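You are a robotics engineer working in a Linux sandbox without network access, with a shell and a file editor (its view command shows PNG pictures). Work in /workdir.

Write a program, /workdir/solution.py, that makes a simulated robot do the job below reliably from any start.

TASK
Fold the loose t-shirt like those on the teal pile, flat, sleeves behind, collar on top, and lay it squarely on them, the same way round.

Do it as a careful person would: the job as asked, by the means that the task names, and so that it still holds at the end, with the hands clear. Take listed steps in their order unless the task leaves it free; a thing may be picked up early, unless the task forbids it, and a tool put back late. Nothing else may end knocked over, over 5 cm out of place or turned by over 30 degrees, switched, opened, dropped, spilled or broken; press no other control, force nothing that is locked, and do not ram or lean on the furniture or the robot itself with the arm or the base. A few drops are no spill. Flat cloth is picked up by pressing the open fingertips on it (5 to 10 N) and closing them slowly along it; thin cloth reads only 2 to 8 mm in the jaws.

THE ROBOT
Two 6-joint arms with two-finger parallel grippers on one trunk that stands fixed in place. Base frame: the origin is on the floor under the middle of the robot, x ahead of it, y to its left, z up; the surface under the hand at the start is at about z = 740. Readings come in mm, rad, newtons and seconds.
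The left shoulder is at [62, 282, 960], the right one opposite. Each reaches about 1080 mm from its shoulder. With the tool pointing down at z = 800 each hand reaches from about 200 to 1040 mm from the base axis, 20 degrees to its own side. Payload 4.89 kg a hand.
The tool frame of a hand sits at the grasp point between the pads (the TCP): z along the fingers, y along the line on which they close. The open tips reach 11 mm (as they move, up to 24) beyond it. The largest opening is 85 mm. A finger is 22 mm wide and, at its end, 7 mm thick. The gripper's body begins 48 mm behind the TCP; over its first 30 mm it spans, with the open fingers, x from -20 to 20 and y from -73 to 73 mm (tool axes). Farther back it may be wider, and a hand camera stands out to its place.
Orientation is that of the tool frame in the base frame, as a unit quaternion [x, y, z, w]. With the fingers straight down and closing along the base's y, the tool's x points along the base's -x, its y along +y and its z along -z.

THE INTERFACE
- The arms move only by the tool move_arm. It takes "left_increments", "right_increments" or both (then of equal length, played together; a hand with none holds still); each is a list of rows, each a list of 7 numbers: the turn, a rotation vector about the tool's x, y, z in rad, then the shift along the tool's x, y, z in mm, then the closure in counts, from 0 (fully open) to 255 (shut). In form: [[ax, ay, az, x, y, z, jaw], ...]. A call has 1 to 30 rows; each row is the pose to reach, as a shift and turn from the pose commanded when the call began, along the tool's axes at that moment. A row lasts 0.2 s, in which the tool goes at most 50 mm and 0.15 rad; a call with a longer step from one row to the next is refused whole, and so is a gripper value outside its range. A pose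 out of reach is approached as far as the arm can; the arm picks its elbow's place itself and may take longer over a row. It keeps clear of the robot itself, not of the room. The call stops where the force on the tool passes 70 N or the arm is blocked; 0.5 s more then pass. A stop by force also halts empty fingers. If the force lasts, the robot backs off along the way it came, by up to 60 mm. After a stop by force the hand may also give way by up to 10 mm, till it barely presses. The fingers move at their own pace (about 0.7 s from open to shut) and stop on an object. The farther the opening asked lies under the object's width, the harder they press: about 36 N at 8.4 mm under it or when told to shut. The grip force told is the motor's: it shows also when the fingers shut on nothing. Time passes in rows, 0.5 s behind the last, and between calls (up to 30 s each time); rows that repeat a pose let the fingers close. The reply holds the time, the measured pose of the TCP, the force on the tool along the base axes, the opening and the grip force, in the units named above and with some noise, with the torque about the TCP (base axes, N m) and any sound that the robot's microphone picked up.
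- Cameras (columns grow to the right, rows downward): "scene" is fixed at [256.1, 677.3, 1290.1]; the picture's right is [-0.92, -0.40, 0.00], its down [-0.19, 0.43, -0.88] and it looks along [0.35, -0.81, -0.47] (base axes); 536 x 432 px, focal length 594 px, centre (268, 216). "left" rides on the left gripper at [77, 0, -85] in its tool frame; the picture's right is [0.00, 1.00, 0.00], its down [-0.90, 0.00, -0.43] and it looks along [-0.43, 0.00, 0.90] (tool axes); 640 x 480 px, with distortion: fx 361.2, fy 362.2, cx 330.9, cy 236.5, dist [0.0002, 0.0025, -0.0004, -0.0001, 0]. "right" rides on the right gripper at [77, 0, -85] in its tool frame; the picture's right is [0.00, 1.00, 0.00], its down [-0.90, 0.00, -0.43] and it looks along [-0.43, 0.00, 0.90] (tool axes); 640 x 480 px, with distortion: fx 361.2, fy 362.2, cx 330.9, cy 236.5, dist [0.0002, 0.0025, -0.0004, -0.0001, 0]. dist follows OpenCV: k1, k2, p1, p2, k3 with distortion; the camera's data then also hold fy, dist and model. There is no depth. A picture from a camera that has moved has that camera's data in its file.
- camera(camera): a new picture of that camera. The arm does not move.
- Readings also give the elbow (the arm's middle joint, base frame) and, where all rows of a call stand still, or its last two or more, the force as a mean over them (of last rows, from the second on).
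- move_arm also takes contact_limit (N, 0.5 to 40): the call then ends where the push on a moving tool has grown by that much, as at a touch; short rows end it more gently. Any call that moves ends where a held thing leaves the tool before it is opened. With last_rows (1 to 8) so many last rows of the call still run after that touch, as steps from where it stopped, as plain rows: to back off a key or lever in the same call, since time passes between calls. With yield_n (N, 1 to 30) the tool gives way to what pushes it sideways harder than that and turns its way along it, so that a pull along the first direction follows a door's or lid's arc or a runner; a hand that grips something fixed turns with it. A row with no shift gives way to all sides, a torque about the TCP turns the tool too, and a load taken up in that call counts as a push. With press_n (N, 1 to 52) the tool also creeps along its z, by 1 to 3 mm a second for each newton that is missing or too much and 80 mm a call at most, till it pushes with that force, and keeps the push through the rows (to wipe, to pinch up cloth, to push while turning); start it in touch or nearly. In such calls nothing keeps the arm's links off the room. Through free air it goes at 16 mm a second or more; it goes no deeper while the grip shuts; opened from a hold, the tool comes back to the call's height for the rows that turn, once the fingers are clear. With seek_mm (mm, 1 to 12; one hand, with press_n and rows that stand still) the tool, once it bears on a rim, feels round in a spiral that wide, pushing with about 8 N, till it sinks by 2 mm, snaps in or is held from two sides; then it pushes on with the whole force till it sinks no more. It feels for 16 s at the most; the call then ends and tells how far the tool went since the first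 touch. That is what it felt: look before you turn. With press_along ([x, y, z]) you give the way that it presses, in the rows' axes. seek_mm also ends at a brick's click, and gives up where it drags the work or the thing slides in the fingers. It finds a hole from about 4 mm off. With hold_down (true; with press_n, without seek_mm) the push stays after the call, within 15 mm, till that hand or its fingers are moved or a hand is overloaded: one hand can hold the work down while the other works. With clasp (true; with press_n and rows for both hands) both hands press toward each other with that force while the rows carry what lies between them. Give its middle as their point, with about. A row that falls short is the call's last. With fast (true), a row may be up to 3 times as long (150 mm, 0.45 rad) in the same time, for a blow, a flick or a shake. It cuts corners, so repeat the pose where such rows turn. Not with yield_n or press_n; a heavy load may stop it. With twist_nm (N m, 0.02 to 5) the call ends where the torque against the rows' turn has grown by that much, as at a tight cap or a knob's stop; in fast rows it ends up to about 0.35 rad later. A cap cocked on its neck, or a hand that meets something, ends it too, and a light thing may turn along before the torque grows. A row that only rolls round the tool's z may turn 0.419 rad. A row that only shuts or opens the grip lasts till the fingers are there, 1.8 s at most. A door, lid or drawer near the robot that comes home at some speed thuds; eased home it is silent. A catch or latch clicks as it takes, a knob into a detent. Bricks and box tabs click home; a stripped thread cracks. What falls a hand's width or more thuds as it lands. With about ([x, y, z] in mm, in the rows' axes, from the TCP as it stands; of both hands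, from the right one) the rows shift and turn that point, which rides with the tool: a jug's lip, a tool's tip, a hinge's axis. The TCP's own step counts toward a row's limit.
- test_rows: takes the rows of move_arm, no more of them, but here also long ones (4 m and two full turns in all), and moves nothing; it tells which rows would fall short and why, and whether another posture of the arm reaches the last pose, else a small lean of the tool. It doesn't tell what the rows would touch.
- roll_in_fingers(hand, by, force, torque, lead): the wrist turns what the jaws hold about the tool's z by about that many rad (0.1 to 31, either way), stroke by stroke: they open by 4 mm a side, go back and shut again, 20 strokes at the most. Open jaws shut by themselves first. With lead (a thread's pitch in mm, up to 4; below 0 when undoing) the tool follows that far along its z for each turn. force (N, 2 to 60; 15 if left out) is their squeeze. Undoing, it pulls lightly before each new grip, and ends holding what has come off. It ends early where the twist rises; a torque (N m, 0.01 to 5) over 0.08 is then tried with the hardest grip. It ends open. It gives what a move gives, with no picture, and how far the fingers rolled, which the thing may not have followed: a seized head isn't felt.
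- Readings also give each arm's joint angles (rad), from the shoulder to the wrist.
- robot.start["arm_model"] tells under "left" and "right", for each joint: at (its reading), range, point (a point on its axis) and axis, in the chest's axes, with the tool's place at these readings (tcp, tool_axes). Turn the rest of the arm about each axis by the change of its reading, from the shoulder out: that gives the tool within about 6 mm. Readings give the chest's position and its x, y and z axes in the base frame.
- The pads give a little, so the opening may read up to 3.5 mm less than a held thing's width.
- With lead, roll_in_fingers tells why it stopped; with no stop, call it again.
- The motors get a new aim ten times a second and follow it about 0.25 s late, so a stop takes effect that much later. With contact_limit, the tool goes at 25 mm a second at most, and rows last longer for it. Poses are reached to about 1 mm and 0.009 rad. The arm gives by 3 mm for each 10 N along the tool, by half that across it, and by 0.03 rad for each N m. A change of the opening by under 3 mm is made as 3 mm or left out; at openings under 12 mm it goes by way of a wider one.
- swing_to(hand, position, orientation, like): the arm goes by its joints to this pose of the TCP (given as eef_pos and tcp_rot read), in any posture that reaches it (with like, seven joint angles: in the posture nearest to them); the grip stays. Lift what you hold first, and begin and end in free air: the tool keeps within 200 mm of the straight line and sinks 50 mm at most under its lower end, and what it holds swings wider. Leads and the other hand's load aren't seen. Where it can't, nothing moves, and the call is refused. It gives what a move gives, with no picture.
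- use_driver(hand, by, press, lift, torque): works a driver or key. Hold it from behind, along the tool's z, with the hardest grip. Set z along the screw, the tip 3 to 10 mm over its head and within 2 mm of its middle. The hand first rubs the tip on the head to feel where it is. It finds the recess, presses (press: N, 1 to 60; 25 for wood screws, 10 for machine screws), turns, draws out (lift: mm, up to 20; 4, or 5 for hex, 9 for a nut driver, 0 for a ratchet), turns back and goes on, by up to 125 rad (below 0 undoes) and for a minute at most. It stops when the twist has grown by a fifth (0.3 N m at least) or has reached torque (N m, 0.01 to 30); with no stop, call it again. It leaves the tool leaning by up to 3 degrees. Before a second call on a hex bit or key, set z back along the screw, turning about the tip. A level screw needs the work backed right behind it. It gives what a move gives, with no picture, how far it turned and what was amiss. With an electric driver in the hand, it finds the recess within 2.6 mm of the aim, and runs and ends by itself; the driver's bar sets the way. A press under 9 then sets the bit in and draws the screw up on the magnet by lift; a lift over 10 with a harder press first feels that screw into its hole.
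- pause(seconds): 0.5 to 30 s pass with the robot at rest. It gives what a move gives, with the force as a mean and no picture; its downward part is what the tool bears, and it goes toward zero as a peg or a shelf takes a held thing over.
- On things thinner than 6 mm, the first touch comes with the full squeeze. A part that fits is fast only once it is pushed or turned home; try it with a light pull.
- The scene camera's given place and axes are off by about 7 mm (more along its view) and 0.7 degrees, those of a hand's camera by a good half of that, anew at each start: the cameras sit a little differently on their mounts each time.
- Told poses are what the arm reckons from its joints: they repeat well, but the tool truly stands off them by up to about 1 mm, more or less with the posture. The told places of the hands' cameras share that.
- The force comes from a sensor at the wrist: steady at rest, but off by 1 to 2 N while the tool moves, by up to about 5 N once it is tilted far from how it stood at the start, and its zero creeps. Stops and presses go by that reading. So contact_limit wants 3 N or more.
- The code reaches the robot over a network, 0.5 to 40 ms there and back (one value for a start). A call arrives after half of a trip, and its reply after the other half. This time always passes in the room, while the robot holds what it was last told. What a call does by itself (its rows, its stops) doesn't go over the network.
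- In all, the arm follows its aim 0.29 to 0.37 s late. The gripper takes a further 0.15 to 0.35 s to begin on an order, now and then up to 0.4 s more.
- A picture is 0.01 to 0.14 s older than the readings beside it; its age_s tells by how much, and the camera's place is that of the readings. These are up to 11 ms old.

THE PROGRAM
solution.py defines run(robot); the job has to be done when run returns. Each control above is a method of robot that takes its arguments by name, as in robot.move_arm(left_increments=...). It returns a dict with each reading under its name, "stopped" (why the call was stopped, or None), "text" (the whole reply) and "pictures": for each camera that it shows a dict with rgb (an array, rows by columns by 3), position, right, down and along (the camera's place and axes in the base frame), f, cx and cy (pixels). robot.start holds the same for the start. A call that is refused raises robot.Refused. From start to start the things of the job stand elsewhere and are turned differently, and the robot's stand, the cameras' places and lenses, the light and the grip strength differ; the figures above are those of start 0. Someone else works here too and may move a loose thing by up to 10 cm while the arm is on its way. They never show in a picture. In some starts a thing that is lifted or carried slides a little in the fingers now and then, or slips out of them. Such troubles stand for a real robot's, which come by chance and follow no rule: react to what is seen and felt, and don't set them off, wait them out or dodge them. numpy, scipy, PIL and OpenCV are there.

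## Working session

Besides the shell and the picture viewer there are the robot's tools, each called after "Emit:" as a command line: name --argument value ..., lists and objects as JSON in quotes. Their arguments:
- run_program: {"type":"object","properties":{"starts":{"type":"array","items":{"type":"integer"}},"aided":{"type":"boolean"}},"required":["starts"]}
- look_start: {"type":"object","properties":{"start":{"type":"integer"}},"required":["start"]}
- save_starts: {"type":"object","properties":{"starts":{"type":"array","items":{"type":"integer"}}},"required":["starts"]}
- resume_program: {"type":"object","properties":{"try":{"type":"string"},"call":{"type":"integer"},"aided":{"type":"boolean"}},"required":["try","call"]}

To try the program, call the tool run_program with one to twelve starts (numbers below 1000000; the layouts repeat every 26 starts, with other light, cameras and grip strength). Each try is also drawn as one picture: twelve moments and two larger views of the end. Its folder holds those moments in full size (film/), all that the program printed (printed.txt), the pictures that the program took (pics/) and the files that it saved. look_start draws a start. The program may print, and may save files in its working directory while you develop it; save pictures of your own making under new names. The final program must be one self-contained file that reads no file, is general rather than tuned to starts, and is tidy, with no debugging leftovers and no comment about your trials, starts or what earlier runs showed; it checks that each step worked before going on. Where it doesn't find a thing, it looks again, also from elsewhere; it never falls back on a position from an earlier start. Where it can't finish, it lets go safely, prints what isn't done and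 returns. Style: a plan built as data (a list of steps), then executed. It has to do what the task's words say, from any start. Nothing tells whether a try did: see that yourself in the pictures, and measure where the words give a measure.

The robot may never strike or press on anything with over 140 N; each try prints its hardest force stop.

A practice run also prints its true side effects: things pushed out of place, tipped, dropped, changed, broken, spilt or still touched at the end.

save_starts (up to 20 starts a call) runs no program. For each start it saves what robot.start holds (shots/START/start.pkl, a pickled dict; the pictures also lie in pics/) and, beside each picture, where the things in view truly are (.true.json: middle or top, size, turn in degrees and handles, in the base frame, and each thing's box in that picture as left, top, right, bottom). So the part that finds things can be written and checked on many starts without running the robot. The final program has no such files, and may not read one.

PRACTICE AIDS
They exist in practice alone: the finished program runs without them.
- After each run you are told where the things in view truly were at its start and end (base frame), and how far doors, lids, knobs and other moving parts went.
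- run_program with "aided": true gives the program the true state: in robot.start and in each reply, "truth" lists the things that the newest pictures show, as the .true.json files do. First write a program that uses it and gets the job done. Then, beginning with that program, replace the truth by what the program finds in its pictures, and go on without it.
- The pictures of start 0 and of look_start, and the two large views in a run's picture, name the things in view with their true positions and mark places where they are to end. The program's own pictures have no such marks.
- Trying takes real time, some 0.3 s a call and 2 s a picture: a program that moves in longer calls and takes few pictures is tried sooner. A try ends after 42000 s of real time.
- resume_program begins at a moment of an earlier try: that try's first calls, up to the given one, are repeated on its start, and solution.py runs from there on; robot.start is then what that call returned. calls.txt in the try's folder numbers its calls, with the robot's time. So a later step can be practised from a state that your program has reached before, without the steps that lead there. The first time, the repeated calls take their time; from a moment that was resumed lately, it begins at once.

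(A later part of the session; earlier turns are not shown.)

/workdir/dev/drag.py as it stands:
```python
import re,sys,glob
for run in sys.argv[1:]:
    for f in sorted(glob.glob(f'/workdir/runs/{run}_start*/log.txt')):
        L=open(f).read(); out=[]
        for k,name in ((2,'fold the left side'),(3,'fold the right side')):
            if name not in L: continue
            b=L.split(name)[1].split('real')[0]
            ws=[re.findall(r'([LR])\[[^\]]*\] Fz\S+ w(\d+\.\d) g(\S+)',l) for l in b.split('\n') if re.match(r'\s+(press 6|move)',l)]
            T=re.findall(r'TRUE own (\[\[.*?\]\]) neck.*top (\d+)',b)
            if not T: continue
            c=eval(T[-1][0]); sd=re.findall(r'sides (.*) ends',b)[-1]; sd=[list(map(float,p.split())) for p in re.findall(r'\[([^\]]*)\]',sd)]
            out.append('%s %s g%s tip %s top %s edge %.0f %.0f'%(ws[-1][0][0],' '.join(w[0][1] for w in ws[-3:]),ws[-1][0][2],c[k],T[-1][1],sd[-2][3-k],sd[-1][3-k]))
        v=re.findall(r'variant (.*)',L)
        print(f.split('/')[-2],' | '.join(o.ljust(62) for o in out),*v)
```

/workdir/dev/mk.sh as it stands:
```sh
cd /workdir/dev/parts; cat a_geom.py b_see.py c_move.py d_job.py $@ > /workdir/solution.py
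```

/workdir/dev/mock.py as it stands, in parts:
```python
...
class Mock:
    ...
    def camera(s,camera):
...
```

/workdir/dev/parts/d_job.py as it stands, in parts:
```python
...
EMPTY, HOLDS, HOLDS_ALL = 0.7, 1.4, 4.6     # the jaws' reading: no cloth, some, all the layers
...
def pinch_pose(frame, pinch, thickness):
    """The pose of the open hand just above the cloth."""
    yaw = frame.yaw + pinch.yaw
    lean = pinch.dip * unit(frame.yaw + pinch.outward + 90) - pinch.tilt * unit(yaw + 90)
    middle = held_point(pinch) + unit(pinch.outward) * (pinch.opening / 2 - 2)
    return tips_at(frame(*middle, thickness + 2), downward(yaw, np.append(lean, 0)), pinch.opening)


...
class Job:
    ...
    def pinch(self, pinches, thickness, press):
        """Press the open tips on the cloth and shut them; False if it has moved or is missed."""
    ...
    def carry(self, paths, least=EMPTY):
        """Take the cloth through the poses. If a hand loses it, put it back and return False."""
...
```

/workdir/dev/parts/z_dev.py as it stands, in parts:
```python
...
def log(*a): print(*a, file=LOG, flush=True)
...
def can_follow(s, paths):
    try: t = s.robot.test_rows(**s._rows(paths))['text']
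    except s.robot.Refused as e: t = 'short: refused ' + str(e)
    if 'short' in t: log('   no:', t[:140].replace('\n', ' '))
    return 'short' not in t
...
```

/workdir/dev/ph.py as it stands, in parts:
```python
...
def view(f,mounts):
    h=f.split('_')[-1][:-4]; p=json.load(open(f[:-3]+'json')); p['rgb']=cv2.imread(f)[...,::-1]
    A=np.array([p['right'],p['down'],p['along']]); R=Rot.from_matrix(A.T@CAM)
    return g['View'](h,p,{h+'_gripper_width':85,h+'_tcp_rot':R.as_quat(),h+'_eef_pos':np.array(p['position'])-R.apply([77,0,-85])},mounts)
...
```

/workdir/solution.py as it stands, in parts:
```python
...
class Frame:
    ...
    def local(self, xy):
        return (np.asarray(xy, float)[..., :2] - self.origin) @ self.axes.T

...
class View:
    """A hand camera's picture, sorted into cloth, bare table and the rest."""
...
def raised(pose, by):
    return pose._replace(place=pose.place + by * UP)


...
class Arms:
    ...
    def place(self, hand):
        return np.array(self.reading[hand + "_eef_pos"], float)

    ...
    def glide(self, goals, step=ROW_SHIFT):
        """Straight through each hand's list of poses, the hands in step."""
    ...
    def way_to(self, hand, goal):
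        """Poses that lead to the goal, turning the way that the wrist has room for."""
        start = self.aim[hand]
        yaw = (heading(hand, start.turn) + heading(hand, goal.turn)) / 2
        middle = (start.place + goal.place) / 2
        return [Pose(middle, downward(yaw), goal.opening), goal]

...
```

Emit:
run_program --starts '[1404,1405,1406,1407,1408,1409,1410,1411,1412,1413,1427,1402]' --aided false

```text
start 1404: the program ran to its end; ended at 129 s after 95 calls; force stops 0; side effects: none; picture: runs/028_start1404/film.png
truly, at the start (base frame, mm): teal t-shirt middle [540.0, 103.0, 742.0], its own corners (two of the hem, then the upper outer ends) [[310.0, -115.0, 742.0], [256.0, 246.0, 742.0], [625.0, 393.0, 743.0], [706.0, -150.0, 743.0]], the middle of its top edge [761.0, 136.0, 742.0], 100% lying open; folded teal t-shirt middle [463.0, -438.0, 771.0], turned -67.0 degrees; folded teal t-shirt middle [470.0, -429.0, 750.0], turned -69.0 degrees
truly, at the end (base frame, mm): teal t-shirt middle [454.0, -442.0, 792.0], its own corners (two of the hem, then the upper outer ends) [[557.0, -368.0, 797.0], [589.0, -441.0, 798.0], [469.0, -381.0, 797.0], [510.0, -467.0, 798.0]], the middle of its top edge [556.0, -398.0, 789.0], 29% lying open; folded teal t-shirt middle [463.0, -438.0, 771.0], turned -67.0 degrees; folded teal t-shirt middle [470.0, -429.0, 750.0], turned -69.0 degrees

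start 1405: the program ran to its end; ended at 126 s after 93 calls; force stops 0; side effects: none; picture: runs/028_start1405/film.png
truly, at the start (base frame, mm): teal t-shirt middle [591.0, 79.0, 742.0], its own corners (two of the hem, then the upper outer ends) [[312.0, -73.0, 742.0], [354.0, 289.0, 743.0], [748.0, 337.0, 743.0], [686.0, -208.0, 743.0]], the middle of its top edge [813.0, 54.0, 742.0], 100% lying open; folded teal t-shirt middle [416.0, -367.0, 771.0], turned -98.0 degrees; folded teal t-shirt middle [426.0, -371.0, 750.0], turned -100.0 degrees
truly, at the end (base frame, mm): teal t-shirt middle [405.0, -365.0, 793.0], its own corners (two of the hem, then the upper outer ends) [[526.0, -341.0, 797.0], [518.0, -434.0, 797.0], [451.0, -331.0, 802.0], [443.0, -409.0, 795.0]], the middle of its top edge [519.0, -375.0, 789.0], 28% lying open; folded teal t-shirt middle [416.0, -367.0, 771.0], turned -98.0 degrees; folded teal t-shirt middle [426.0, -371.0, 750.0], turned -100.0 degrees

start 1406: the program ran to its end; ended at 149 s after 125 calls; force stops 0; side effects: none; picture: runs/028_start1406/film.png
truly, at the start (base frame, mm): teal t-shirt middle [659.0, 122.0, 742.0], its own corners (two of the hem, then the upper outer ends) [[383.0, -35.0, 742.0], [418.0, 328.0, 742.0], [812.0, 383.0, 743.0], [759.0, -163.0, 743.0]], the middle of its top edge [882.0, 101.0, 742.0], 100% lying open; folded teal t-shirt middle [592.0, -379.0, 771.0], turned -103.0 degrees; folded teal t-shirt middle [601.0, -381.0, 750.0], turned -105.0 degrees
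truly, at the end (base frame, mm): teal t-shirt middle [581.0, -378.0, 793.0], its own corners (two of the hem, then the upper outer ends) [[708.0, -373.0, 788.0], [698.0, -444.0, 793.0], [634.0, -371.0, 793.0], [586.0, -439.0, 790.0]], the middle of its top edge [688.0, -394.0, 787.0], 28% lying open; folded teal t-shirt middle [592.0, -379.0, 771.0], turned -103.0 degrees; folded teal t-shirt middle [601.0, -381.0, 750.0], turned -105.0 degrees

start 1407: the program ran to its end; ended at 137 s after 102 calls; force stops 0; side effects: none; picture: runs/028_start1407/film.png
truly, at the start (base frame, mm): teal t-shirt middle [497.0, -31.0, 742.0], its own corners (two of the hem, then the upper outer ends) [[224.0, -192.0, 742.0], [252.0, 171.0, 742.0], [645.0, 233.0, 743.0], [602.0, -314.0, 743.0]], the middle of its top edge [720.0, -48.0, 742.0], 100% lying open; folded teal t-shirt middle [499.0, -508.0, 771.0], turned -112.0 degrees; folded teal t-shirt middle [509.0, -505.0, 750.0], turned -114.0 degrees
truly, at the end (base frame, mm): teal t-shirt middle [484.0, -504.0, 792.0], its own corners (two of the hem, then the upper outer ends) [[603.0, -517.0, 791.0], [564.0, -589.0, 796.0], [541.0, -470.0, 795.0], [503.0, -559.0, 790.0]], the middle of its top edge [598.0, -541.0, 791.0], 28% lying open; folded teal t-shirt middle [499.0, -508.0, 771.0], turned -112.0 degrees; folded teal t-shirt middle [509.0, -505.0, 750.0], turned -114.0 degrees

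start 1408: the program ran to its end; ended at 131 s after 106 calls; force stops 0; side effects: none; picture: runs/028_start1408/film.png
truly, at the start (base frame, mm): teal t-shirt middle [490.0, 95.0, 742.0], its own corners (two of the hem, then the upper outer ends) [[239.0, -99.0, 742.0], [222.0, 265.0, 742.0], [604.0, 376.0, 743.0], [630.0, -173.0, 743.0]], the middle of its top edge [714.0, 106.0, 742.0], 100% lying open; folded teal t-shirt middle [380.0, -396.0, 771.0], turned -83.0 degrees; folded teal t-shirt middle [392.0, -386.0, 750.0], turned -86.0 degrees
truly, at the end (base frame, mm): teal t-shirt middle [370.0, -397.0, 792.0], its own corners (two of the hem, then the upper outer ends) [[486.0, -330.0, 792.0], [491.0, -425.0, 797.0], [392.0, -336.0, 798.0], [418.0, -435.0, 794.0]], the middle of its top edge [487.0, -388.0, 790.0], 28% lying open; folded teal t-shirt middle [380.0, -396.0, 771.0], turned -83.0 degrees; folded teal t-shirt middle [392.0, -386.0, 750.0], turned -86.0 degrees

start 1409: the program ran to its end; ended at 134 s after 94 calls; force stops 0; side effects: none; picture: runs/028_start1409/film.png
truly, at the start (base frame, mm): teal t-shirt middle [547.0, -29.0, 742.0], its own corners (two of the hem, then the upper outer ends) [[271.0, -186.0, 742.0], [306.0, 177.0, 742.0], [699.0, 232.0, 743.0], [647.0, -314.0, 743.0]], the middle of its top edge [770.0, -50.0, 742.0], 100% lying open; folded teal t-shirt middle [431.0, -449.0, 771.0], turned -78.0 degrees; folded teal t-shirt middle [442.0, -436.0, 750.0], turned -80.0 degrees
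truly, at the end (base frame, mm): teal t-shirt middle [414.0, -455.0, 792.0], its own corners (two of the hem, then the upper outer ends) [[523.0, -397.0, 792.0], [525.0, -479.0, 797.0], [455.0, -397.0, 795.0], [458.0, -492.0, 798.0]], the middle of its top edge [530.0, -426.0, 790.0], 28% lying open; folded teal t-shirt middle [431.0, -449.0, 771.0], turned -78.0 degrees; folded teal t-shirt middle [442.0, -436.0, 750.0], turned -80.0 degrees

start 1410: the program ran to its end; ended at 136 s after 95 calls; force stops 0; side effects: none; picture: runs/028_start1410/film.png
truly, at the start (base frame, mm): teal t-shirt middle [531.0, 20.0, 742.0], its own corners (two of the hem, then the upper outer ends) [[277.0, -170.0, 742.0], [266.0, 194.0, 742.0], [649.0, 299.0, 743.0], [666.0, -250.0, 743.0]], the middle of its top edge [755.0, 27.0, 742.0], 100% lying open; folded teal t-shirt middle [510.0, -477.0, 771.0], turned -73.0 degrees; folded teal t-shirt middle [520.0, -464.0, 750.0], turned -75.0 degrees; square tray middle [721.0, 705.0, 751.0], turned -90.0 degrees
truly, at the end (base frame, mm): teal t-shirt middle [499.0, -480.0, 794.0], its own corners (two of the hem, then the upper outer ends) [[597.0, -420.0, 790.0], [627.0, -498.0, 791.0], [514.0, -415.0, 799.0], [534.0, -517.0, 796.0]], the middle of its top edge [610.0, -434.0, 787.0], 27% lying open; folded teal t-shirt middle [520.0, -464.0, 750.0], turned -75.0 degrees

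start 1411: the program ran to its end; ended at 129 s after 94 calls; force stops 0; side effects: none; picture: runs/028_start1411/film.png
truly, at the start (base frame, mm): teal t-shirt middle [613.0, -5.0, 742.0], its own corners (two of the hem, then the upper outer ends) [[355.0, -189.0, 742.0], [352.0, 176.0, 743.0], [738.0, 271.0, 743.0], [742.0, -278.0, 743.0]], the middle of its top edge [837.0, -3.0, 742.0], 100% lying open; folded teal t-shirt middle [439.0, -443.0, 771.0], turned -106.0 degrees; folded teal t-shirt middle [449.0, -444.0, 750.0], turned -109.0 degrees
truly, at the end (base frame, mm): teal t-shirt middle [421.0, -438.0, 793.0], its own corners (two of the hem, then the upper outer ends) [[542.0, -448.0, 792.0], [509.0, -487.0, 798.0], [468.0, -393.0, 798.0], [443.0, -484.0, 790.0]], the middle of its top edge [537.0, -471.0, 789.0], 27% lying open; folded teal t-shirt middle [439.0, -443.0, 771.0], turned -106.0 degrees; folded teal t-shirt middle [449.0, -444.0, 750.0], turned -109.0 degrees

start 1412: the program ran to its end; ended at 149 s after 122 calls; force stops 0; side effects: none; picture: runs/028_start1412/film.png
truly, at the start (base frame, mm): teal t-shirt middle [643.0, 125.0, 742.0], its own corners (two of the hem, then the upper outer ends) [[404.0, -84.0, 742.0], [365.0, 279.0, 743.0], [740.0, 411.0, 743.0], [798.0, -134.0, 743.0]], the middle of its top edge [866.0, 149.0, 742.0], 100% lying open; folded teal t-shirt middle [507.0, -329.0, 771.0], turned -94.0 degrees; folded teal t-shirt middle [516.0, -330.0, 750.0], turned -97.0 degrees
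truly, at the end (base frame, mm): teal t-shirt middle [493.0, -326.0, 793.0], its own corners (two of the hem, then the upper outer ends) [[624.0, -300.0, 801.0], [629.0, -369.0, 794.0], [509.0, -276.0, 794.0], [511.0, -393.0, 790.0]], the middle of its top edge [595.0, -329.0, 792.0], 27% lying open; folded teal t-shirt middle [507.0, -329.0, 771.0], turned -94.0 degrees; folded teal t-shirt middle [516.0, -330.0, 750.0], turned -97.0 degrees

start 1413: the program ran to its end; ended at 133 s after 96 calls; force stops 0; side effects: none; picture: runs/028_start1413/film.png
truly, at the start (base frame, mm): teal t-shirt middle [623.0, 97.0, 742.0], its own corners (two of the hem, then the upper outer ends) [[332.0, -31.0, 742.0], [404.0, 327.0, 742.0], [801.0, 341.0, 743.0], [694.0, -197.0, 743.0]], the middle of its top edge [842.0, 53.0, 742.0], 100% lying open; folded teal t-shirt middle [579.0, -391.0, 771.0], turned -85.0 degrees; folded teal t-shirt middle [591.0, -382.0, 750.0], turned -87.0 degrees
truly, at the end (base frame, mm): teal t-shirt middle [567.0, -393.0, 793.0], its own corners (two of the hem, then the upper outer ends) [[699.0, -349.0, 790.0], [692.0, -437.0, 797.0], [598.0, -357.0, 796.0], [594.0, -447.0, 797.0]], the middle of its top edge [674.0, -355.0, 791.0], 29% lying open; folded teal t-shirt middle [578.0, -391.0, 771.0], turned -85.0 degrees; folded teal t-shirt middle [590.0, -382.0, 750.0], turned -87.0 degrees

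start 1427: the program ran to its end; ended at 130 s after 98 calls; force stops 0; side effects: none; picture: runs/028_start1427/film.png
truly, at the start (base frame, mm): teal t-shirt middle [547.0, 162.0, 742.0], its own corners (two of the hem, then the upper outer ends) [[270.0, 6.0, 742.0], [307.0, 369.0, 742.0], [700.0, 423.0, 743.0], [646.0, -124.0, 743.0]], the middle of its top edge [770.0, 140.0, 742.0], 100% lying open; folded teal t-shirt middle [513.0, -363.0, 771.0], turned -113.0 degrees; folded teal t-shirt middle [523.0, -359.0, 750.0], turned -115.0 degrees
truly, at the end (base frame, mm): teal t-shirt middle [506.0, -357.0, 793.0], its own corners (two of the hem, then the upper outer ends) [[633.0, -376.0, 797.0], [606.0, -414.0, 796.0], [554.0, -309.0, 796.0], [524.0, -416.0, 791.0]], the middle of its top edge [614.0, -401.0, 797.0], 28% lying open; folded teal t-shirt middle [513.0, -363.0, 771.0], turned -113.0 degrees; folded teal t-shirt middle [523.0, -359.0, 750.0], turned -115.0 degrees

start 1402: the program ran to its end; ended at 135 s after 97 calls; force stops 0; side effects: none; picture: runs/028_start1402/film.png
truly, at the start (base frame, mm): teal t-shirt middle [488.0, 24.0, 742.0], its own corners (two of the hem, then the upper outer ends) [[213.0, -134.0, 742.0], [246.0, 229.0, 742.0], [639.0, 286.0, 743.0], [590.0, -260.0, 743.0]], the middle of its top edge [711.0, 4.0, 742.0], 100% lying open; folded teal t-shirt middle [437.0, -489.0, 771.0], turned -100.0 degrees; folded teal t-shirt middle [447.0, -493.0, 750.0], turned -102.0 degrees
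truly, at the end (base frame, mm): teal t-shirt middle [423.0, -491.0, 793.0], its own corners (two of the hem, then the upper outer ends) [[542.0, -486.0, 793.0], [531.0, -547.0, 792.0], [466.0, -441.0, 798.0], [449.0, -546.0, 791.0]], the middle of its top edge [533.0, -513.0, 790.0], 26% lying open; folded teal t-shirt middle [437.0, -489.0, 771.0], turned -100.0 degrees; folded teal t-shirt middle [447.0, -493.0, 750.0], turned -102.0 degrees
```

```bash
cd /workdir; cat > dev/ends_028.txt <<'E'
1404 454 -442 556 -398 463 -438 -67
1405 405 -365 519 -375 416 -367 -98
1406 581 -378 688 -394 592 -379 -103
1407 484 -504 598 -541 499 -508 -112
1408 370 -397 487 -388 380 -396 -83
1409 414 -455 530 -426 431 -449 -78
1410 499 -480 610 -434 510 -477 -73
1411 421 -438 537 -471 439 -443 -106
1412 493 -326 595 -329 507 -329 -94
1413 567 -393 674 -355 578 -391 -85
1427 506 -357 614 -401 513 -363 -113
1402 423 -491 533 -513 437 -489 -100
E
python3 dev/measure.py 028; for d in runs/028_*; do echo $d $(cat $d/printed.txt); done; cmp solution.py runs/028_start1404/solution.py && echo same
```

```text
1404 u -125  112 v -109  108  rect 237 x 217 turn  0.0 fill 0.92  true mid [-10.  -0.] neck [101.   0.]
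1405 u -128  115 v -112  109  rect 243 x 221 turn  0.0 fill 0.91  true mid [-11.   0.] neck [103.   6.]
1406 u -121  120 v -118   99  rect 241 x 217 turn  0.0 fill 0.93  true mid [-11.  -2.] neck [97.  7.]
1407 u -124  111 v -109  112  rect 234 x 221 turn  0.5 fill 0.90  true mid [-15.  -2.] neck [104.   6.]
1408 u -126  118 v -106  109  rect 243 x 215 turn -0.5 fill 0.92  true mid [-10.   0.] neck [107.  -5.]
1409 u -130  112 v -108  111  rect 241 x 219 turn -1.2 fill 0.91  true mid [-18.  -2.] neck [102.   2.]
1410 u -118  121 v -105  114  rect 239 x 219 turn  0.0 fill 0.89  true mid [-11.   0.] neck [108.  12.]
1411 u -134  110 v  -97  107  rect 242 x 204 turn -0.5 fill 0.93  true mid [-19.  -0.] neck [102.   0.]
1412 u -128  120 v  -99  100  rect 248 x 198 turn  0.5 fill 0.95  true mid [-14.   2.] neck [88.  6.]
1413 u -121  121 v -112  113  rect 241 x 223 turn -3.2 fill 0.89  true mid [-11.  -1.] neck [99. 27.]
1427 u -118  126 v -105  109  rect 243 x 209 turn  1.6 fill 0.93  true mid [-9.  3.] neck [108.   4.]
1402 u -120  111 v -108   96  rect 228 x 203 turn -1.3 fill 0.95  true mid [-13.  -4.] neck [99. -7.]
runs/028_start1402
runs/028_start1404
runs/028_start1405
runs/028_start1406
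runs/028_start1407
runs/028_start1408
runs/028_start1409
runs/028_start1410
runs/028_start1411
runs/028_start1412
runs/028_start1413
runs/028_start1427
same
```

View /workdir/dev/t.png

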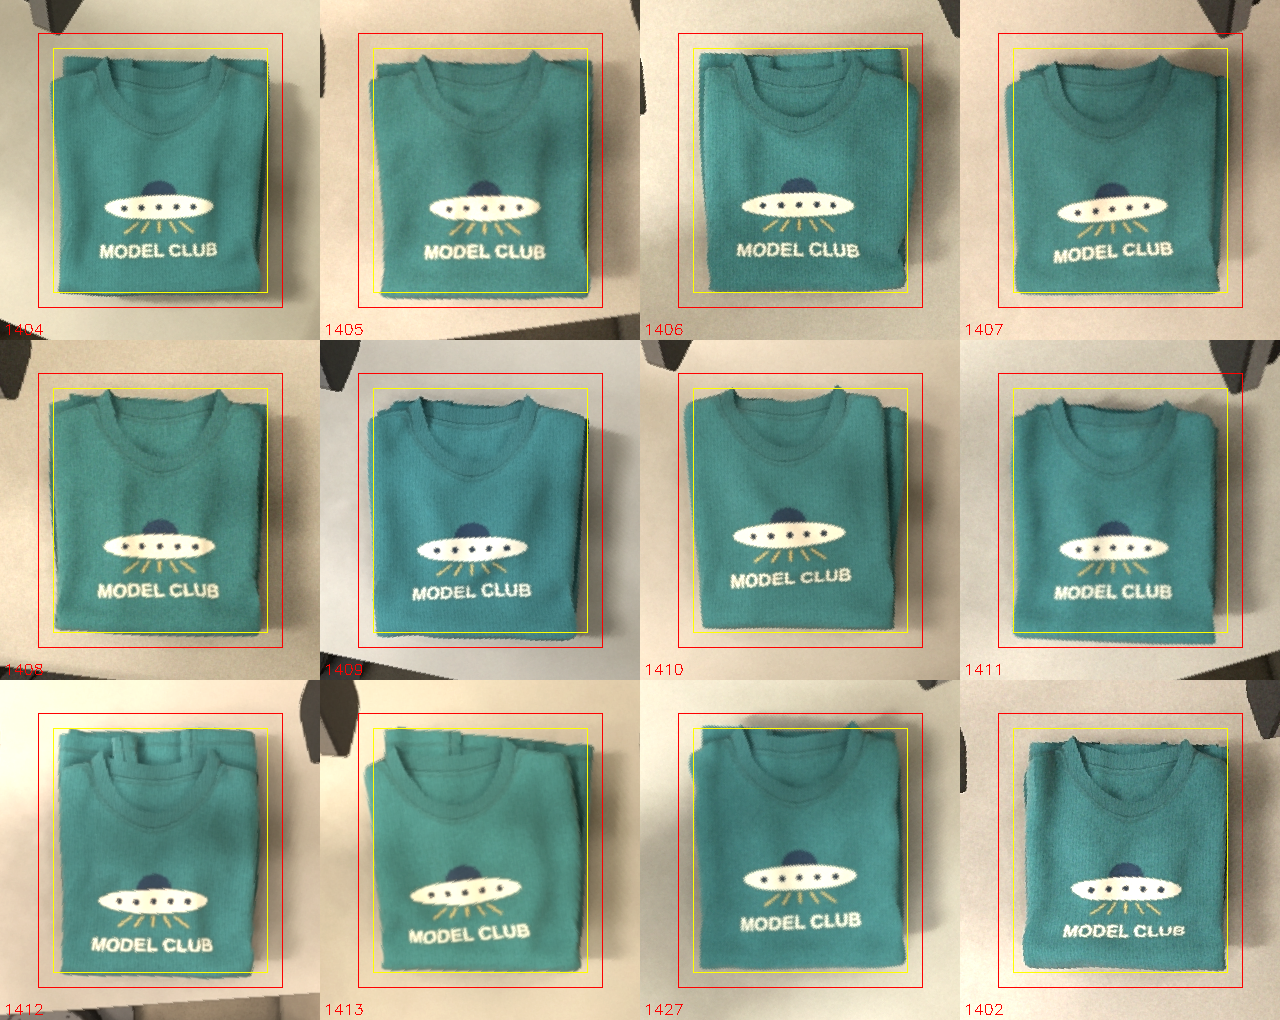

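```bash
cd /workdir; ls runs/028_start1413/pics | grep png | tr '\n' ' '; cut -c1-110 runs/028_start1413/calls.txt | grep -n camera | head -40 | tr '\n' ';' | cut -c1-1500; sed -n 1,30p dev/tops.py
```

```text
000_left.png 000_right.png 000_scene.png 002_left.png 003_right.png 006_left.png 007_right.png 009_right.png 012_right.png 014_right.png 018_left.png 019_right.png 031_left.png 032_right.png 038_left.png 039_right.png 051_left.png 052_right.png 056_left.png 057_right.png 068_left.png 069_right.png 074_left.png 075_right.png 088_left.png 089_right.png 091_right.png 098_left.png 099_right.png 117_right.png 2:2 3.2 s camera;3:3 3.2 s camera;5:5 6.0 s camera;6:6 6.1 s camera;8:8 9.2 s camera;10:10 11.1 s camera;12:12 13.0 s camera;15:15 18.4 s camera;16:16 18.4 s camera;25:25 35.4 s camera;26:26 35.4 s camera;32:32 39.6 s camera;33:33 39.6 s camera;42:42 57.4 s camera;43:43 57.5 s camera;46:46 60.0 s camera;47:47 60.0 s camera;56:56 76.5 s camera;57:57 76.6 s camera;61:61 78.5 s camera;62:62 78.6 s camera;72:72 96.8 s camera;73:73 96.8 s camera;75:75 100.0 s camera;81:81 105.0 s camera;82:82 105.0 s camera;96:96 133.3 s camera;
import sys,cv2,numpy as np
cols=int(sys.argv[1]); sc=float(sys.argv[2]); ims=[]
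for f in sys.argv[3:]:
    im=cv2.imread(f); im=cv2.resize(im,None,fx=sc,fy=sc,interpolation=cv2.INTER_AREA); cv2.putText(im,'/'.join(f.split('/')[-2:])[:-4],(3,im.shape[0]-6),0,.45,(0,0,255),1); ims.append(im)
H=max(i.shape[0] for i in ims);W=max(i.shape[1] for i in ims)
ims=[cv2.copyMakeBorder(i,0,H-i.shape[0],0,W-i.shape[1],0) for i in ims]
while len(ims)%cols: ims.append(np.zeros_like(ims[0]))
cv2.imwrite('/workdir/dev/t.png',np.vstack([np.hstack(ims[i:i+cols]) for i in range(0,len(ims),cols)]))
```

```bash
cd /workdir; d=runs/028_start1413/pics; python3 dev/tops.py 4 0.5 $d/051_left.png $d/068_left.png $d/088_left.png $d/098_left.png $d/052_right.png $d/069_right.png $d/089_right.png $d/117_right.png; cat runs/028_start1413/calls.txt | sed -n '44,96p' | tr '\n' ';'
```

```text
44 57.6 s test_rows;45 60.0 s move_arm;46 60.0 s camera;47 60.0 s camera;48 61.2 s move_arm;49 62.5 s move_arm;50 64.4 s move_arm;51 66.3 s move_arm;52 70.0 s move_arm;53 71.7 s move_arm;54 74.6 s move_arm;55 76.5 s move_arm;56 76.5 s camera;57 76.6 s camera;58 76.7 s test_rows;59 76.7 s test_rows;60 78.5 s move_arm;61 78.5 s camera;62 78.6 s camera;63 79.7 s move_arm;64 81.0 s move_arm;65 82.3 s move_arm;66 84.2 s move_arm;67 85.3 s move_arm;68 90.2 s move_arm;69 92.0 s move_arm;70 93.3 s move_arm;71 96.8 s move_arm;72 96.8 s camera;73 96.8 s camera;74 100.0 s move_arm;75 100.0 s camera;76 100.0 s test_rows;77 100.0 s test_rows;78 100.0 s test_rows;79 100.1 s test_rows;80 105.0 s move_arm;81 105.0 s camera;82 105.0 s camera;83 106.1 s move_arm;84 107.4 s move_arm;85 108.7 s move_arm;86 110.6 s move_arm;87 111.7 s move_arm;88 114.6 s move_arm;89 118.7 s move_arm;90 122.2 s move_arm;91 124.0 s move_arm;92 125.3 s move_arm;93 127.1 s move_arm;94 129.8 s move_arm;95 133.3 s move_arm;96 133.3 s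 camera;
```

View /workdir/dev/t.png

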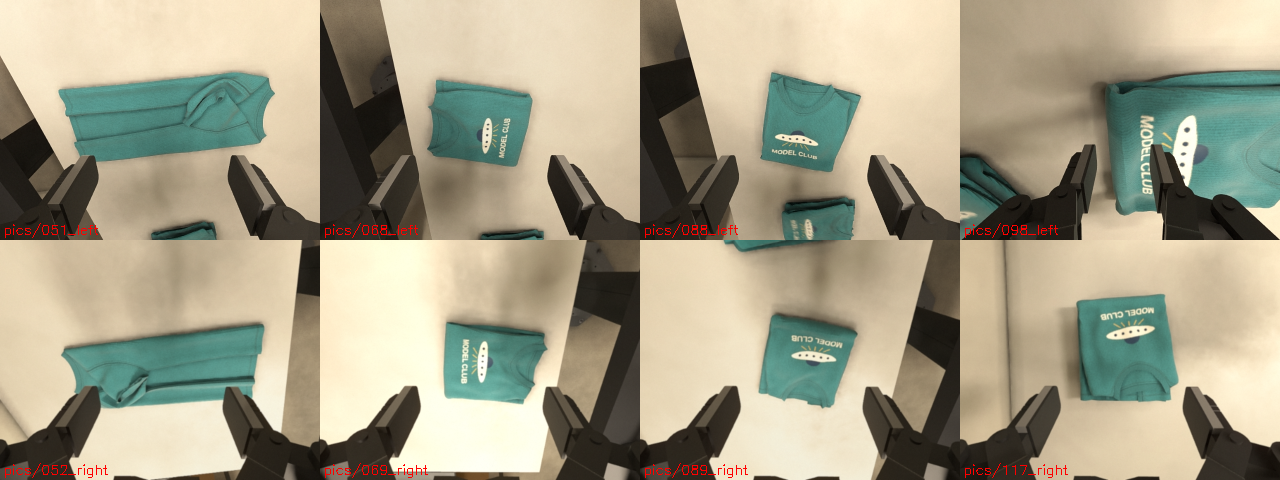

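```bash
cd /workdir; cp solution.py dev/sol_028.py; cp dev/parts/d_job.py dev/d_job_028.py; cat > dev/parts/z_var.py <<'E'
PLAN = PLAN[:4]
FOLDS = [0]
def stage(job, name, hand):
    r = job.robot.camera(camera=hand); view = View(hand, r['pictures'][hand], job.arms.reading, job.mounts)
    cv2.imwrite('st%d_%s.png' % (FOLDS[0], name), np.ascontiguousarray(view.rgb[..., ::-1]))
    for t in r.get('truth') or []:
        f = lambda p: np.r_[job.frame.local(p[:2]), p[2] - 740].round().astype(int).tolist()
        if 'own_corners' in t: log('   STAGE', FOLDS[0], name, [f(p) for p in t['own_corners'][2:]], 'top', t['top_z'] - 740, 'hand', f(job.arms.place(hand)))
def fold(self, choices, thickness, press):
    arms = self.arms; FOLDS[0] += 1
    for pinches, moves in choices:
        trial = {}
        for hand, (arc, out) in moves.items():
            pose = pinch_pose(self.frame, pinches[hand], thickness)
            trial[hand] = arms.way_to(hand, raised(pose, 60)) + [pose] + arc + out
        if arms.can_follow(trial):
            break
    cuff = next(iter(pinches))
    if not (self.pinch(pinches, thickness, press) and self.carry({hand: arc[:3] for hand, (arc, _) in moves.items()}, HOLDS)): return False
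    stage(self, 'a', cuff)
    if not self.carry({hand: arc[3:] for hand, (arc, _) in moves.items()}): return False
    stage(self, 'b', cuff)
    arms.glide({hand: [arms.aim[hand]._replace(opening=out[0].opening)] for hand, (_, out) in moves.items()})
    stage(self, 'c', cuff)
    for i, name in enumerate('def'):
        arms.glide({hand: out[i:i + 1] for hand, (_, out) in moves.items()}, step=25)
        stage(self, name, cuff)
    return True
Job.fold = fold
E
sh dev/mk.sh z_dev.py z_var.py; python3 dev/mock.py 3 2>&1 | tail -2
```

```text
3 t=47 [-460.  264.] [ 62. 606.] []
```

Emit:
run_program --starts '[1413,1356,1333,1101,1208,1080,1251,1334,1103,902,1143,1410]' --aided true

```text
start 1413: the program ran to its end; ended at 59 s after 63 calls; force stops 0; side effects: none; picture: runs/029_start1413/film.png
truly, at the start (base frame, mm): teal t-shirt middle [623.0, 97.0, 742.0], its own corners (two of the hem, then the upper outer ends) [[332.0, -31.0, 742.0], [404.0, 327.0, 742.0], [801.0, 341.0, 743.0], [694.0, -197.0, 743.0]], the middle of its top edge [842.0, 53.0, 742.0], 100% lying open; folded teal t-shirt middle [579.0, -391.0, 771.0], turned -85.0 degrees; folded teal t-shirt middle [591.0, -382.0, 750.0], turned -87.0 degrees
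truly, at the end (base frame, mm): teal t-shirt middle [618.0, 98.0, 747.0], its own corners (two of the hem, then the upper outer ends) [[365.0, 114.0, 758.0], [377.0, 190.0, 758.0], [721.0, 14.0, 746.0], [756.0, 125.0, 754.0]], the middle of its top edge [839.0, 56.0, 742.0], 54% lying open

start 1356: the program ran to its end; ended at 59 s after 60 calls; force stops 0; side effects: none; picture: runs/029_start1356/film.png
truly, at the start (base frame, mm): teal t-shirt middle [490.0, 95.0, 742.0], its own corners (two of the hem, then the upper outer ends) [[239.0, -99.0, 742.0], [222.0, 265.0, 742.0], [604.0, 376.0, 743.0], [630.0, -173.0, 743.0]], the middle of its top edge [714.0, 106.0, 742.0], 100% lying open; folded teal t-shirt middle [380.0, -396.0, 771.0], turned -83.0 degrees; folded teal t-shirt middle [392.0, -386.0, 750.0], turned -86.0 degrees
truly, at the end (base frame, mm): teal t-shirt middle [485.0, 95.0, 746.0], its own corners (two of the hem, then the upper outer ends) [[233.0, 49.0, 758.0], [229.0, 122.0, 758.0], [597.0, 38.0, 755.0], [604.0, 159.0, 756.0]], the middle of its top edge [710.0, 103.0, 742.0], 54% lying open

start 1333: the program ran to its end; ended at 60 s after 60 calls; force stops 0; side effects: none; picture: runs/029_start1333/film.png
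truly, at the start (base frame, mm): teal t-shirt middle [613.0, -5.0, 742.0], its own corners (two of the hem, then the upper outer ends) [[355.0, -189.0, 742.0], [352.0, 176.0, 743.0], [738.0, 271.0, 743.0], [742.0, -278.0, 743.0]], the middle of its top edge [837.0, -3.0, 742.0], 100% lying open; folded teal t-shirt middle [439.0, -443.0, 771.0], turned -106.0 degrees; folded teal t-shirt middle [449.0, -444.0, 750.0], turned -109.0 degrees
truly, at the end (base frame, mm): teal t-shirt middle [607.0, -7.0, 746.0], its own corners (two of the hem, then the upper outer ends) [[353.0, -40.0, 758.0], [353.0, 27.0, 758.0], [726.0, -72.0, 747.0], [732.0, 52.0, 751.0]], the middle of its top edge [832.0, -7.0, 742.0], 54% lying open

start 1101: the program ran to its end; ended at 61 s after 63 calls; force stops 0; side effects: none; picture: runs/029_start1101/film.png
truly, at the start (base frame, mm): teal t-shirt middle [623.0, 97.0, 742.0], its own corners (two of the hem, then the upper outer ends) [[332.0, -31.0, 742.0], [404.0, 327.0, 742.0], [801.0, 341.0, 743.0], [694.0, -197.0, 743.0]], the middle of its top edge [842.0, 53.0, 742.0], 100% lying open; folded teal t-shirt middle [579.0, -391.0, 771.0], turned -85.0 degrees; folded teal t-shirt middle [591.0, -382.0, 750.0], turned -87.0 degrees
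truly, at the end (base frame, mm): teal t-shirt middle [626.0, 129.0, 747.0], its own corners (two of the hem, then the upper outer ends) [[368.0, 112.0, 757.0], [378.0, 187.0, 758.0], [757.0, 99.0, 745.0], [754.0, 172.0, 767.0]], the middle of its top edge [846.0, 97.0, 742.0], 55% lying open

start 1208: the program ran to its end; ended at 58 s after 60 calls; force stops 0; side effects: none; picture: runs/029_start1208/film.png
truly, at the start (base frame, mm): teal t-shirt middle [595.0, 33.0, 742.0], its own corners (two of the hem, then the upper outer ends) [[336.0, -150.0, 742.0], [335.0, 215.0, 742.0], [721.0, 308.0, 743.0], [723.0, -241.0, 743.0]], the middle of its top edge [819.0, 34.0, 742.0], 100% lying open; folded teal t-shirt middle [534.0, -488.0, 771.0], turned -60.0 degrees; folded teal t-shirt middle [540.0, -480.0, 750.0], turned -62.0 degrees
truly, at the end (base frame, mm): teal t-shirt middle [589.0, 33.0, 746.0], its own corners (two of the hem, then the upper outer ends) [[336.0, -1.0, 758.0], [335.0, 69.0, 758.0], [704.0, -32.0, 754.0], [712.0, 95.0, 756.0]], the middle of its top edge [814.0, 32.0, 742.0], 53% lying open

start 1080: the program ran to its end; ended at 58 s after 60 calls; force stops 0; side effects: none; picture: runs/029_start1080/film.png
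truly, at the start (base frame, mm): teal t-shirt middle [517.0, 92.0, 742.0], its own corners (two of the hem, then the upper outer ends) [[241.0, -65.0, 742.0], [276.0, 298.0, 742.0], [670.0, 353.0, 743.0], [617.0, -193.0, 743.0]], the middle of its top edge [740.0, 71.0, 742.0], 100% lying open; folded teal t-shirt middle [476.0, -411.0, 771.0], turned -78.0 degrees; folded teal t-shirt middle [487.0, -398.0, 750.0], turned -81.0 degrees
truly, at the end (base frame, mm): teal t-shirt middle [511.0, 91.0, 746.0], its own corners (two of the hem, then the upper outer ends) [[255.0, 84.0, 758.0], [262.0, 151.0, 758.0], [621.0, 14.0, 746.0], [640.0, 140.0, 756.0]], the middle of its top edge [735.0, 67.0, 742.0], 54% lying open

start 1251: the program ran to its end; ended at 56 s after 60 calls; force stops 0; side effects: none; picture: runs/029_start1251/film.png
truly, at the start (base frame, mm): teal t-shirt middle [497.0, -31.0, 742.0], its own corners (two of the hem, then the upper outer ends) [[224.0, -192.0, 742.0], [252.0, 171.0, 742.0], [645.0, 233.0, 743.0], [602.0, -314.0, 743.0]], the middle of its top edge [720.0, -48.0, 742.0], 100% lying open; folded teal t-shirt middle [499.0, -508.0, 771.0], turned -112.0 degrees; folded teal t-shirt middle [509.0, -505.0, 750.0], turned -114.0 degrees
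truly, at the end (base frame, mm): teal t-shirt middle [492.0, -30.0, 746.0], its own corners (two of the hem, then the upper outer ends) [[237.0, -45.0, 758.0], [242.0, 28.0, 758.0], [605.0, -101.0, 748.0], [623.0, 17.0, 754.0]], the middle of its top edge [716.0, -48.0, 742.0], 54% lying open

start 1334: the program ran to its end; ended at 57 s after 63 calls; force stops 0; side effects: none; picture: runs/029_start1334/film.png
truly, at the start (base frame, mm): teal t-shirt middle [643.0, 125.0, 742.0], its own corners (two of the hem, then the upper outer ends) [[404.0, -84.0, 742.0], [365.0, 279.0, 743.0], [740.0, 411.0, 743.0], [798.0, -134.0, 743.0]], the middle of its top edge [866.0, 149.0, 742.0], 100% lying open; folded teal t-shirt middle [507.0, -329.0, 771.0], turned -94.0 degrees; folded teal t-shirt middle [516.0, -330.0, 750.0], turned -97.0 degrees
truly, at the end (base frame, mm): teal t-shirt middle [638.0, 123.0, 746.0], its own corners (two of the hem, then the upper outer ends) [[391.0, 64.0, 758.0], [381.0, 135.0, 758.0], [761.0, 69.0, 748.0], [756.0, 194.0, 756.0]], the middle of its top edge [863.0, 146.0, 742.0], 54% lying open

start 1103: the program ran to its end; ended at 61 s after 61 calls; force stops 0; side effects: none; picture: runs/029_start1103/film.png
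truly, at the start (base frame, mm): teal t-shirt middle [568.0, 102.0, 742.0], its own corners (two of the hem, then the upper outer ends) [[314.0, -89.0, 742.0], [303.0, 275.0, 742.0], [686.0, 380.0, 743.0], [703.0, -169.0, 743.0]], the middle of its top edge [792.0, 109.0, 742.0], 100% lying open; folded teal t-shirt middle [568.0, -345.0, 771.0], turned -87.0 degrees; folded teal t-shirt middle [578.0, -339.0, 750.0], turned -90.0 degrees
truly, at the end (base frame, mm): teal t-shirt middle [561.0, 101.0, 746.0], its own corners (two of the hem, then the upper outer ends) [[309.0, 58.0, 758.0], [307.0, 129.0, 758.0], [685.0, 45.0, 748.0], [683.0, 165.0, 756.0]], the middle of its top edge [786.0, 110.0, 742.0], 54% lying open; folded teal t-shirt middle [568.0, -345.0, 771.0], turned -87.0 degrees; folded teal t-shirt middle [578.0, -339.0, 750.0], turned -90.0 degrees

start 902: the program ran to its end; ended at 56 s after 60 calls; force stops 0; side effects: none; picture: runs/029_start902/film.png
truly, at the start (base frame, mm): teal t-shirt middle [555.0, 44.0, 742.0], its own corners (two of the hem, then the upper outer ends) [[270.0, -96.0, 742.0], [327.0, 264.0, 742.0], [723.0, 295.0, 743.0], [637.0, -247.0, 743.0]], the middle of its top edge [776.0, 9.0, 742.0], 100% lying open; folded teal t-shirt middle [523.0, -460.0, 771.0], turned -110.0 degrees; folded teal t-shirt middle [533.0, -459.0, 750.0], turned -112.0 degrees
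truly, at the end (base frame, mm): teal t-shirt middle [549.0, 44.0, 746.0], its own corners (two of the hem, then the upper outer ends) [[293.0, 47.0, 758.0], [306.0, 124.0, 758.0], [652.0, -42.0, 747.0], [680.0, 86.0, 754.0]], the middle of its top edge [772.0, 8.0, 742.0], 54% lying open

start 1143: the program ran to its end; ended at 56 s after 60 calls; force stops 0; side effects: none; picture: runs/029_start1143/film.png
truly, at the start (base frame, mm): teal t-shirt middle [507.0, -14.0, 742.0], its own corners (two of the hem, then the upper outer ends) [[276.0, -232.0, 742.0], [224.0, 129.0, 742.0], [593.0, 276.0, 743.0], [672.0, -267.0, 743.0]], the middle of its top edge [729.0, 19.0, 742.0], 100% lying open; folded teal t-shirt middle [403.0, -457.0, 771.0], turned -90.0 degrees; folded teal t-shirt middle [412.0, -453.0, 750.0], turned -92.0 degrees
truly, at the end (base frame, mm): teal t-shirt middle [503.0, -14.0, 746.0], its own corners (two of the hem, then the upper outer ends) [[256.0, -85.0, 758.0], [244.0, -13.0, 758.0], [630.0, -64.0, 752.0], [615.0, 64.0, 753.0]], the middle of its top edge [725.0, 18.0, 742.0], 54% lying open; folded teal t-shirt middle [403.0, -457.0, 771.0], turned -90.0 degrees; folded teal t-shirt middle [412.0, -453.0, 750.0], turned -92.0 degrees

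start 1410: the program ran to its end; ended at 59 s after 60 calls; force stops 0; side effects: none; picture: runs/029_start1410/film.png
truly, at the start (base frame, mm): teal t-shirt middle [531.0, 20.0, 742.0], its own corners (two of the hem, then the upper outer ends) [[277.0, -170.0, 742.0], [266.0, 194.0, 742.0], [649.0, 299.0, 743.0], [666.0, -250.0, 743.0]], the middle of its top edge [755.0, 27.0, 742.0], 100% lying open; folded teal t-shirt middle [510.0, -477.0, 771.0], turned -73.0 degrees; folded teal t-shirt middle [520.0, -464.0, 750.0], turned -75.0 degrees; square tray middle [721.0, 705.0, 751.0], turned -90.0 degrees
truly, at the end (base frame, mm): teal t-shirt middle [525.0, 20.0, 746.0], its own corners (two of the hem, then the upper outer ends) [[274.0, -23.0, 758.0], [271.0, 51.0, 758.0], [639.0, -40.0, 755.0], [646.0, 84.0, 755.0]], the middle of its top edge [750.0, 28.0, 742.0], 54% lying open
```

```bash
cd /workdir; for d in runs/029_*; do echo ${d#*start} $(grep "STAGE 2" $d/log.txt | awk '{$1="";$2="";print}' | sed 's/ hand.*//; s/, /,/g; s/top //' | tail -5); done;  python3 dev/drag.py 029
```

```text
1080 b [[375,-72,7],[401,19,18]] 38.0 c [[375,-72,7],[390,31,24]] 37.0 d [[375,-72,7],[386,47,25]] 34.0 e [[375,-72,7],[381,56,14]] 34.0 f [[375,-72,6],[381,55,16]] 34.0
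1101 b [[390,-48,9],[400,23,19]] 38.0 c [[389,-48,8],[394,30,21]] 47.0 d [[391,-46,9],[391,33,32]] 46.0 e [[394,9,9],[384,86,31]] 42.0 f [[395,19,5],[378,90,27]] 38.0
1103 b [[379,-65,8],[399,20,22]] 38.0 c [[379,-65,8],[387,40,29]] 38.0 d [[379,-65,8],[385,45,26]] 35.0 e [[379,-65,8],[383,56,14]] 33.0 f [[379,-65,8],[382,55,16]] 33.0
1143 b [[376,-74,12],[400,15,19]] 36.0 c [[376,-74,13],[392,27,23]] 44.0 d [[376,-74,13],[392,27,22]] 44.0 e [[376,-74,12],[382,55,10]] 30.0 f [[376,-74,12],[380,55,13]] 30.0
1208 b [[373,-72,15],[402,16,21]] 37.0 c [[374,-73,14],[386,42,33]] 40.0 d [[373,-73,14],[387,45,27]] 35.0 e [[374,-73,14],[382,55,15]] 35.0 f [[374,-73,14],[382,54,16]] 35.0
1251 b [[376,-66,8],[399,26,18]] 37.0 c [[376,-66,8],[390,42,24]] 35.0 d [[376,-66,8],[389,46,22]] 32.0 e [[376,-66,8],[386,53,13]] 31.0 f [[376,-66,8],[385,53,14]] 31.0
1333 b [[377,-71,7],[400,20,20]] 35.0 c [[377,-71,7],[392,32,22]] 44.0 d [[377,-71,7],[392,32,22]] 44.0 e [[377,-71,7],[384,53,10]] 25.0 f [[377,-71,7],[383,53,11]] 25.0
1334 b [[373,-72,8],[399,15,20]] 35.0 c [[373,-72,8],[385,41,27]] 36.0 d [[373,-72,8],[386,43,26]] 33.0 e [[373,-72,8],[382,53,15]] 34.0 f [[373,-72,8],[382,53,16]] 34.0
1356 b [[366,-68,16],[398,15,17]] 34.0 c [[366,-68,15],[390,24,25]] 34.0 d [[366,-68,15],[383,41,28]] 35.0 e [[366,-68,15],[379,54,14]] 24.0 f [[366,-68,15],[379,53,16]] 24.0
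1410 b [[370,-70,16],[398,22,22]] 39.0 c [[370,-70,15],[387,43,24]] 33.0 d [[370,-70,15],[386,44,24]] 33.0 e [[370,-70,15],[382,55,13]] 29.0 f [[370,-70,15],[382,54,15]] 29.0
1413 b [[377,-66,6],[401,25,16]] 40.0 c [[377,-66,6],[392,43,22]] 31.0 d [[377,-66,6],[391,45,21]] 30.0 e [[377,-66,6],[389,50,13]] 30.0 f [[377,-66,6],[389,50,14]] 30.0
902 b [[373,-74,7],[400,21,22]] 40.0 c [[373,-74,7],[390,29,26]] 39.0 d [[373,-74,7],[385,45,25]] 34.0 e [[373,-74,7],[381,57,13]] 32.0 f [[373,-74,7],[381,56,14]] 32.0
029_start1080 L 3.2 2.8 2.8 g31.0 tip [377, -65, 7] top 19 edge 97 93        | R 4.4 4.4 4.0 g10.5 tip [382, 60, 16] top 34 edge -102 -97    
029_start1101 L 4.0 4.0 2.5 g31.6 tip [393, -45, 10] top 31 edge 99 92       | L 3.5 3.2 2.8 g31.2 tip [382, 74, 27] top 38 edge -82 -76     
029_start1103 L 3.1 2.9 2.9 g35.5 tip [380, -61, 10] top 24 edge 94 91       | R 4.4 4.4 3.9 g7.1 tip [383, 57, 16] top 33 edge -102 -96     
029_start1143 L 4.8 4.4 4.4 g4.6 tip [382, -71, 12] top 19 edge 94 93        | R 4.8 4.4 4.4 g5.4 tip [382, 60, 13] top 30 edge -101 -94     
029_start1208 L 2.9 2.4 2.4 g35.0 tip [376, -69, 17] top 18 edge 96 92       | R 4.8 4.8 3.3 g35.2 tip [383, 62, 16] top 35 edge -99 -92     
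029_start1251 L 5.0 5.0 4.3 g3.7 tip [379, -61, 10] top 20 edge 97 93        | R 3.6 3.3 3.3 g25.1 tip [386, 57, 14] top 31 edge -104 -94    
029_start1333 L 4.7 4.3 4.3 g4.1 tip [379, -64, 10] top 19 edge 98 94        | R 4.7 4.7 4.3 g4.3 tip [385, 58, 11] top 25 edge -104 -95     
029_start1334 L 4.8 4.8 4.4 g6.3 tip [375, -65, 10] top 22 edge 96 92        | L 4.4 4.4 4.4 g7.4 tip [383, 57, 16] top 34 edge -102 -97     
029_start1356 L 2.7 2.7 2.7 g25.3 tip [370, -64, 16] top 18 edge 99 95       | R 4.3 4.3 4.3 g5.8 tip [381, 57, 16] top 24 edge -100 -95     
029_start1410 L 3.5 3.1 3.1 g36.9 tip [372, -69, 14] top 20 edge 96 91       | R 3.1 3.1 3.1 g36.9 tip [383, 59, 15] top 29 edge -101 -97    
029_start1413 L 4.0 3.6 3.6 g19.4 tip [379, -62, 8] top 22 edge 97 91        | L 4.0 3.6 3.6 g19.8 tip [390, 52, 14] top 30 edge -102 -94    
029_start902 L 3.8 3.5 3.2 g22.5 tip [375, -69, 10] top 23 edge 97 91       | R 3.5 3.5 3.2 g22.9 tip [383, 63, 14] top 32 edge -98 -92     
```

```bash
cd /workdir; python3 - <<'E'
import cv2,numpy as np
rows=[]
for s in (1101,1333,1208):
    r=[]
    for n in ('st2_a','st2_b','st2_d','st2_e'):
        im=cv2.imread(f'runs/029_start{s}/{n}.png')[130:480,120:540]; g=im.astype('f4'); g=g*(120/np.percentile(g[...,1],60)); im=np.clip(g,0,255).astype('u1')
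        im=cv2.resize(im,None,fx=.8,fy=.8,interpolation=cv2.INTER_AREA); cv2.putText(im,f'{s} {n}',(3,12),0,.45,(0,0,255),1); r.append(im)
    rows.append(np.hstack(r))
cv2.imwrite('dev/t.png',np.vstack(rows))
E
grep "STAGE 1" runs/029_start1101/log.txt runs/029_start1333/log.txt | cut -c16-140; grep "STAGE 2" runs/029_start1101/log.txt runs/029_start1333/log.txt | cut -c16-140
```

```text
101/log.txt:   STAGE 1 a [[389, 213, 75], [387, -270, 2]] top 81.0 hand [365, 197, 94]
101/log.txt:   STAGE 1 b [[389, -21, 21], [387, -270, 2]] top 32.0 hand [364, -25, 41]
101/log.txt:   STAGE 1 c [[397, -3, 31], [387, -270, 2]] top 42.0 hand [364, -25, 40]
101/log.txt:   STAGE 1 d [[395, -12, 23], [387, -270, 2]] top 32.0 hand [364, -25, 40]
101/log.txt:   STAGE 1 e [[391, -39, 10], [387, -270, 2]] top 30.0 hand [365, -83, 38]
101/log.txt:   STAGE 1 f [[391, -39, 10], [387, -270, 2]] top 31.0 hand [364, -84, 118]
333/log.txt:   STAGE 1 a [[397, 218, 72], [384, -271, 2]] top 81.0 hand [364, 197, 93]
333/log.txt:   STAGE 1 b [[399, -23, 17], [384, -271, 2]] top 35.0 hand [365, -24, 41]
333/log.txt:   STAGE 1 c [[392, -34, 17], [384, -271, 2]] top 38.0 hand [365, -24, 41]
333/log.txt:   STAGE 1 d [[383, -49, 19], [384, -271, 2]] top 29.0 hand [364, -25, 41]
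333/log.txt:   STAGE 1 e [[376, -60, 10], [384, -271, 2]] top 19.0 hand [364, -82, 38]
333/log.txt:   STAGE 1 f [[376, -60, 10], [384, -271, 2]] top 19.0 hand [364, -82, 118]
101/log.txt:   STAGE 2 a [[390, -48, 10], [397, -218, 76]] top 81.0 hand [364, -198, 94]
101/log.txt:   STAGE 2 b [[390, -48, 9], [400, 23, 19]] top 38.0 hand [365, 25, 45]
101/log.txt:   STAGE 2 c [[389, -48, 8], [394, 30, 21]] top 47.0 hand [365, 25, 45]
101/log.txt:   STAGE 2 d [[391, -46, 9], [391, 33, 32]] top 46.0 hand [365, 25, 44]
101/log.txt:   STAGE 2 e [[394, 9, 9], [384, 86, 31]] top 42.0 hand [364, 84, 38]
101/log.txt:   STAGE 2 f [[395, 19, 5], [378, 90, 27]] top 38.0 hand [364, 83, 118]
333/log.txt:   STAGE 2 a [[377, -71, 10], [394, -220, 74]] top 80.0 hand [364, -198, 94]
333/log.txt:   STAGE 2 b [[377, -71, 7], [400, 20, 20]] top 35.0 hand [365, 24, 45]
333/log.txt:   STAGE 2 c [[377, -71, 7], [392, 32, 22]] top 44.0 hand [365, 24, 45]
333/log.txt:   STAGE 2 d [[377, -71, 7], [392, 32, 22]] top 44.0 hand [365, 24, 45]
333/log.txt:   STAGE 2 e [[377, -71, 7], [384, 53, 10]] top 25.0 hand [364, 82, 38]
333/log.txt:   STAGE 2 f [[377, -71, 7], [383, 53, 11]] top 25.0 hand [365, 83, 118]
```

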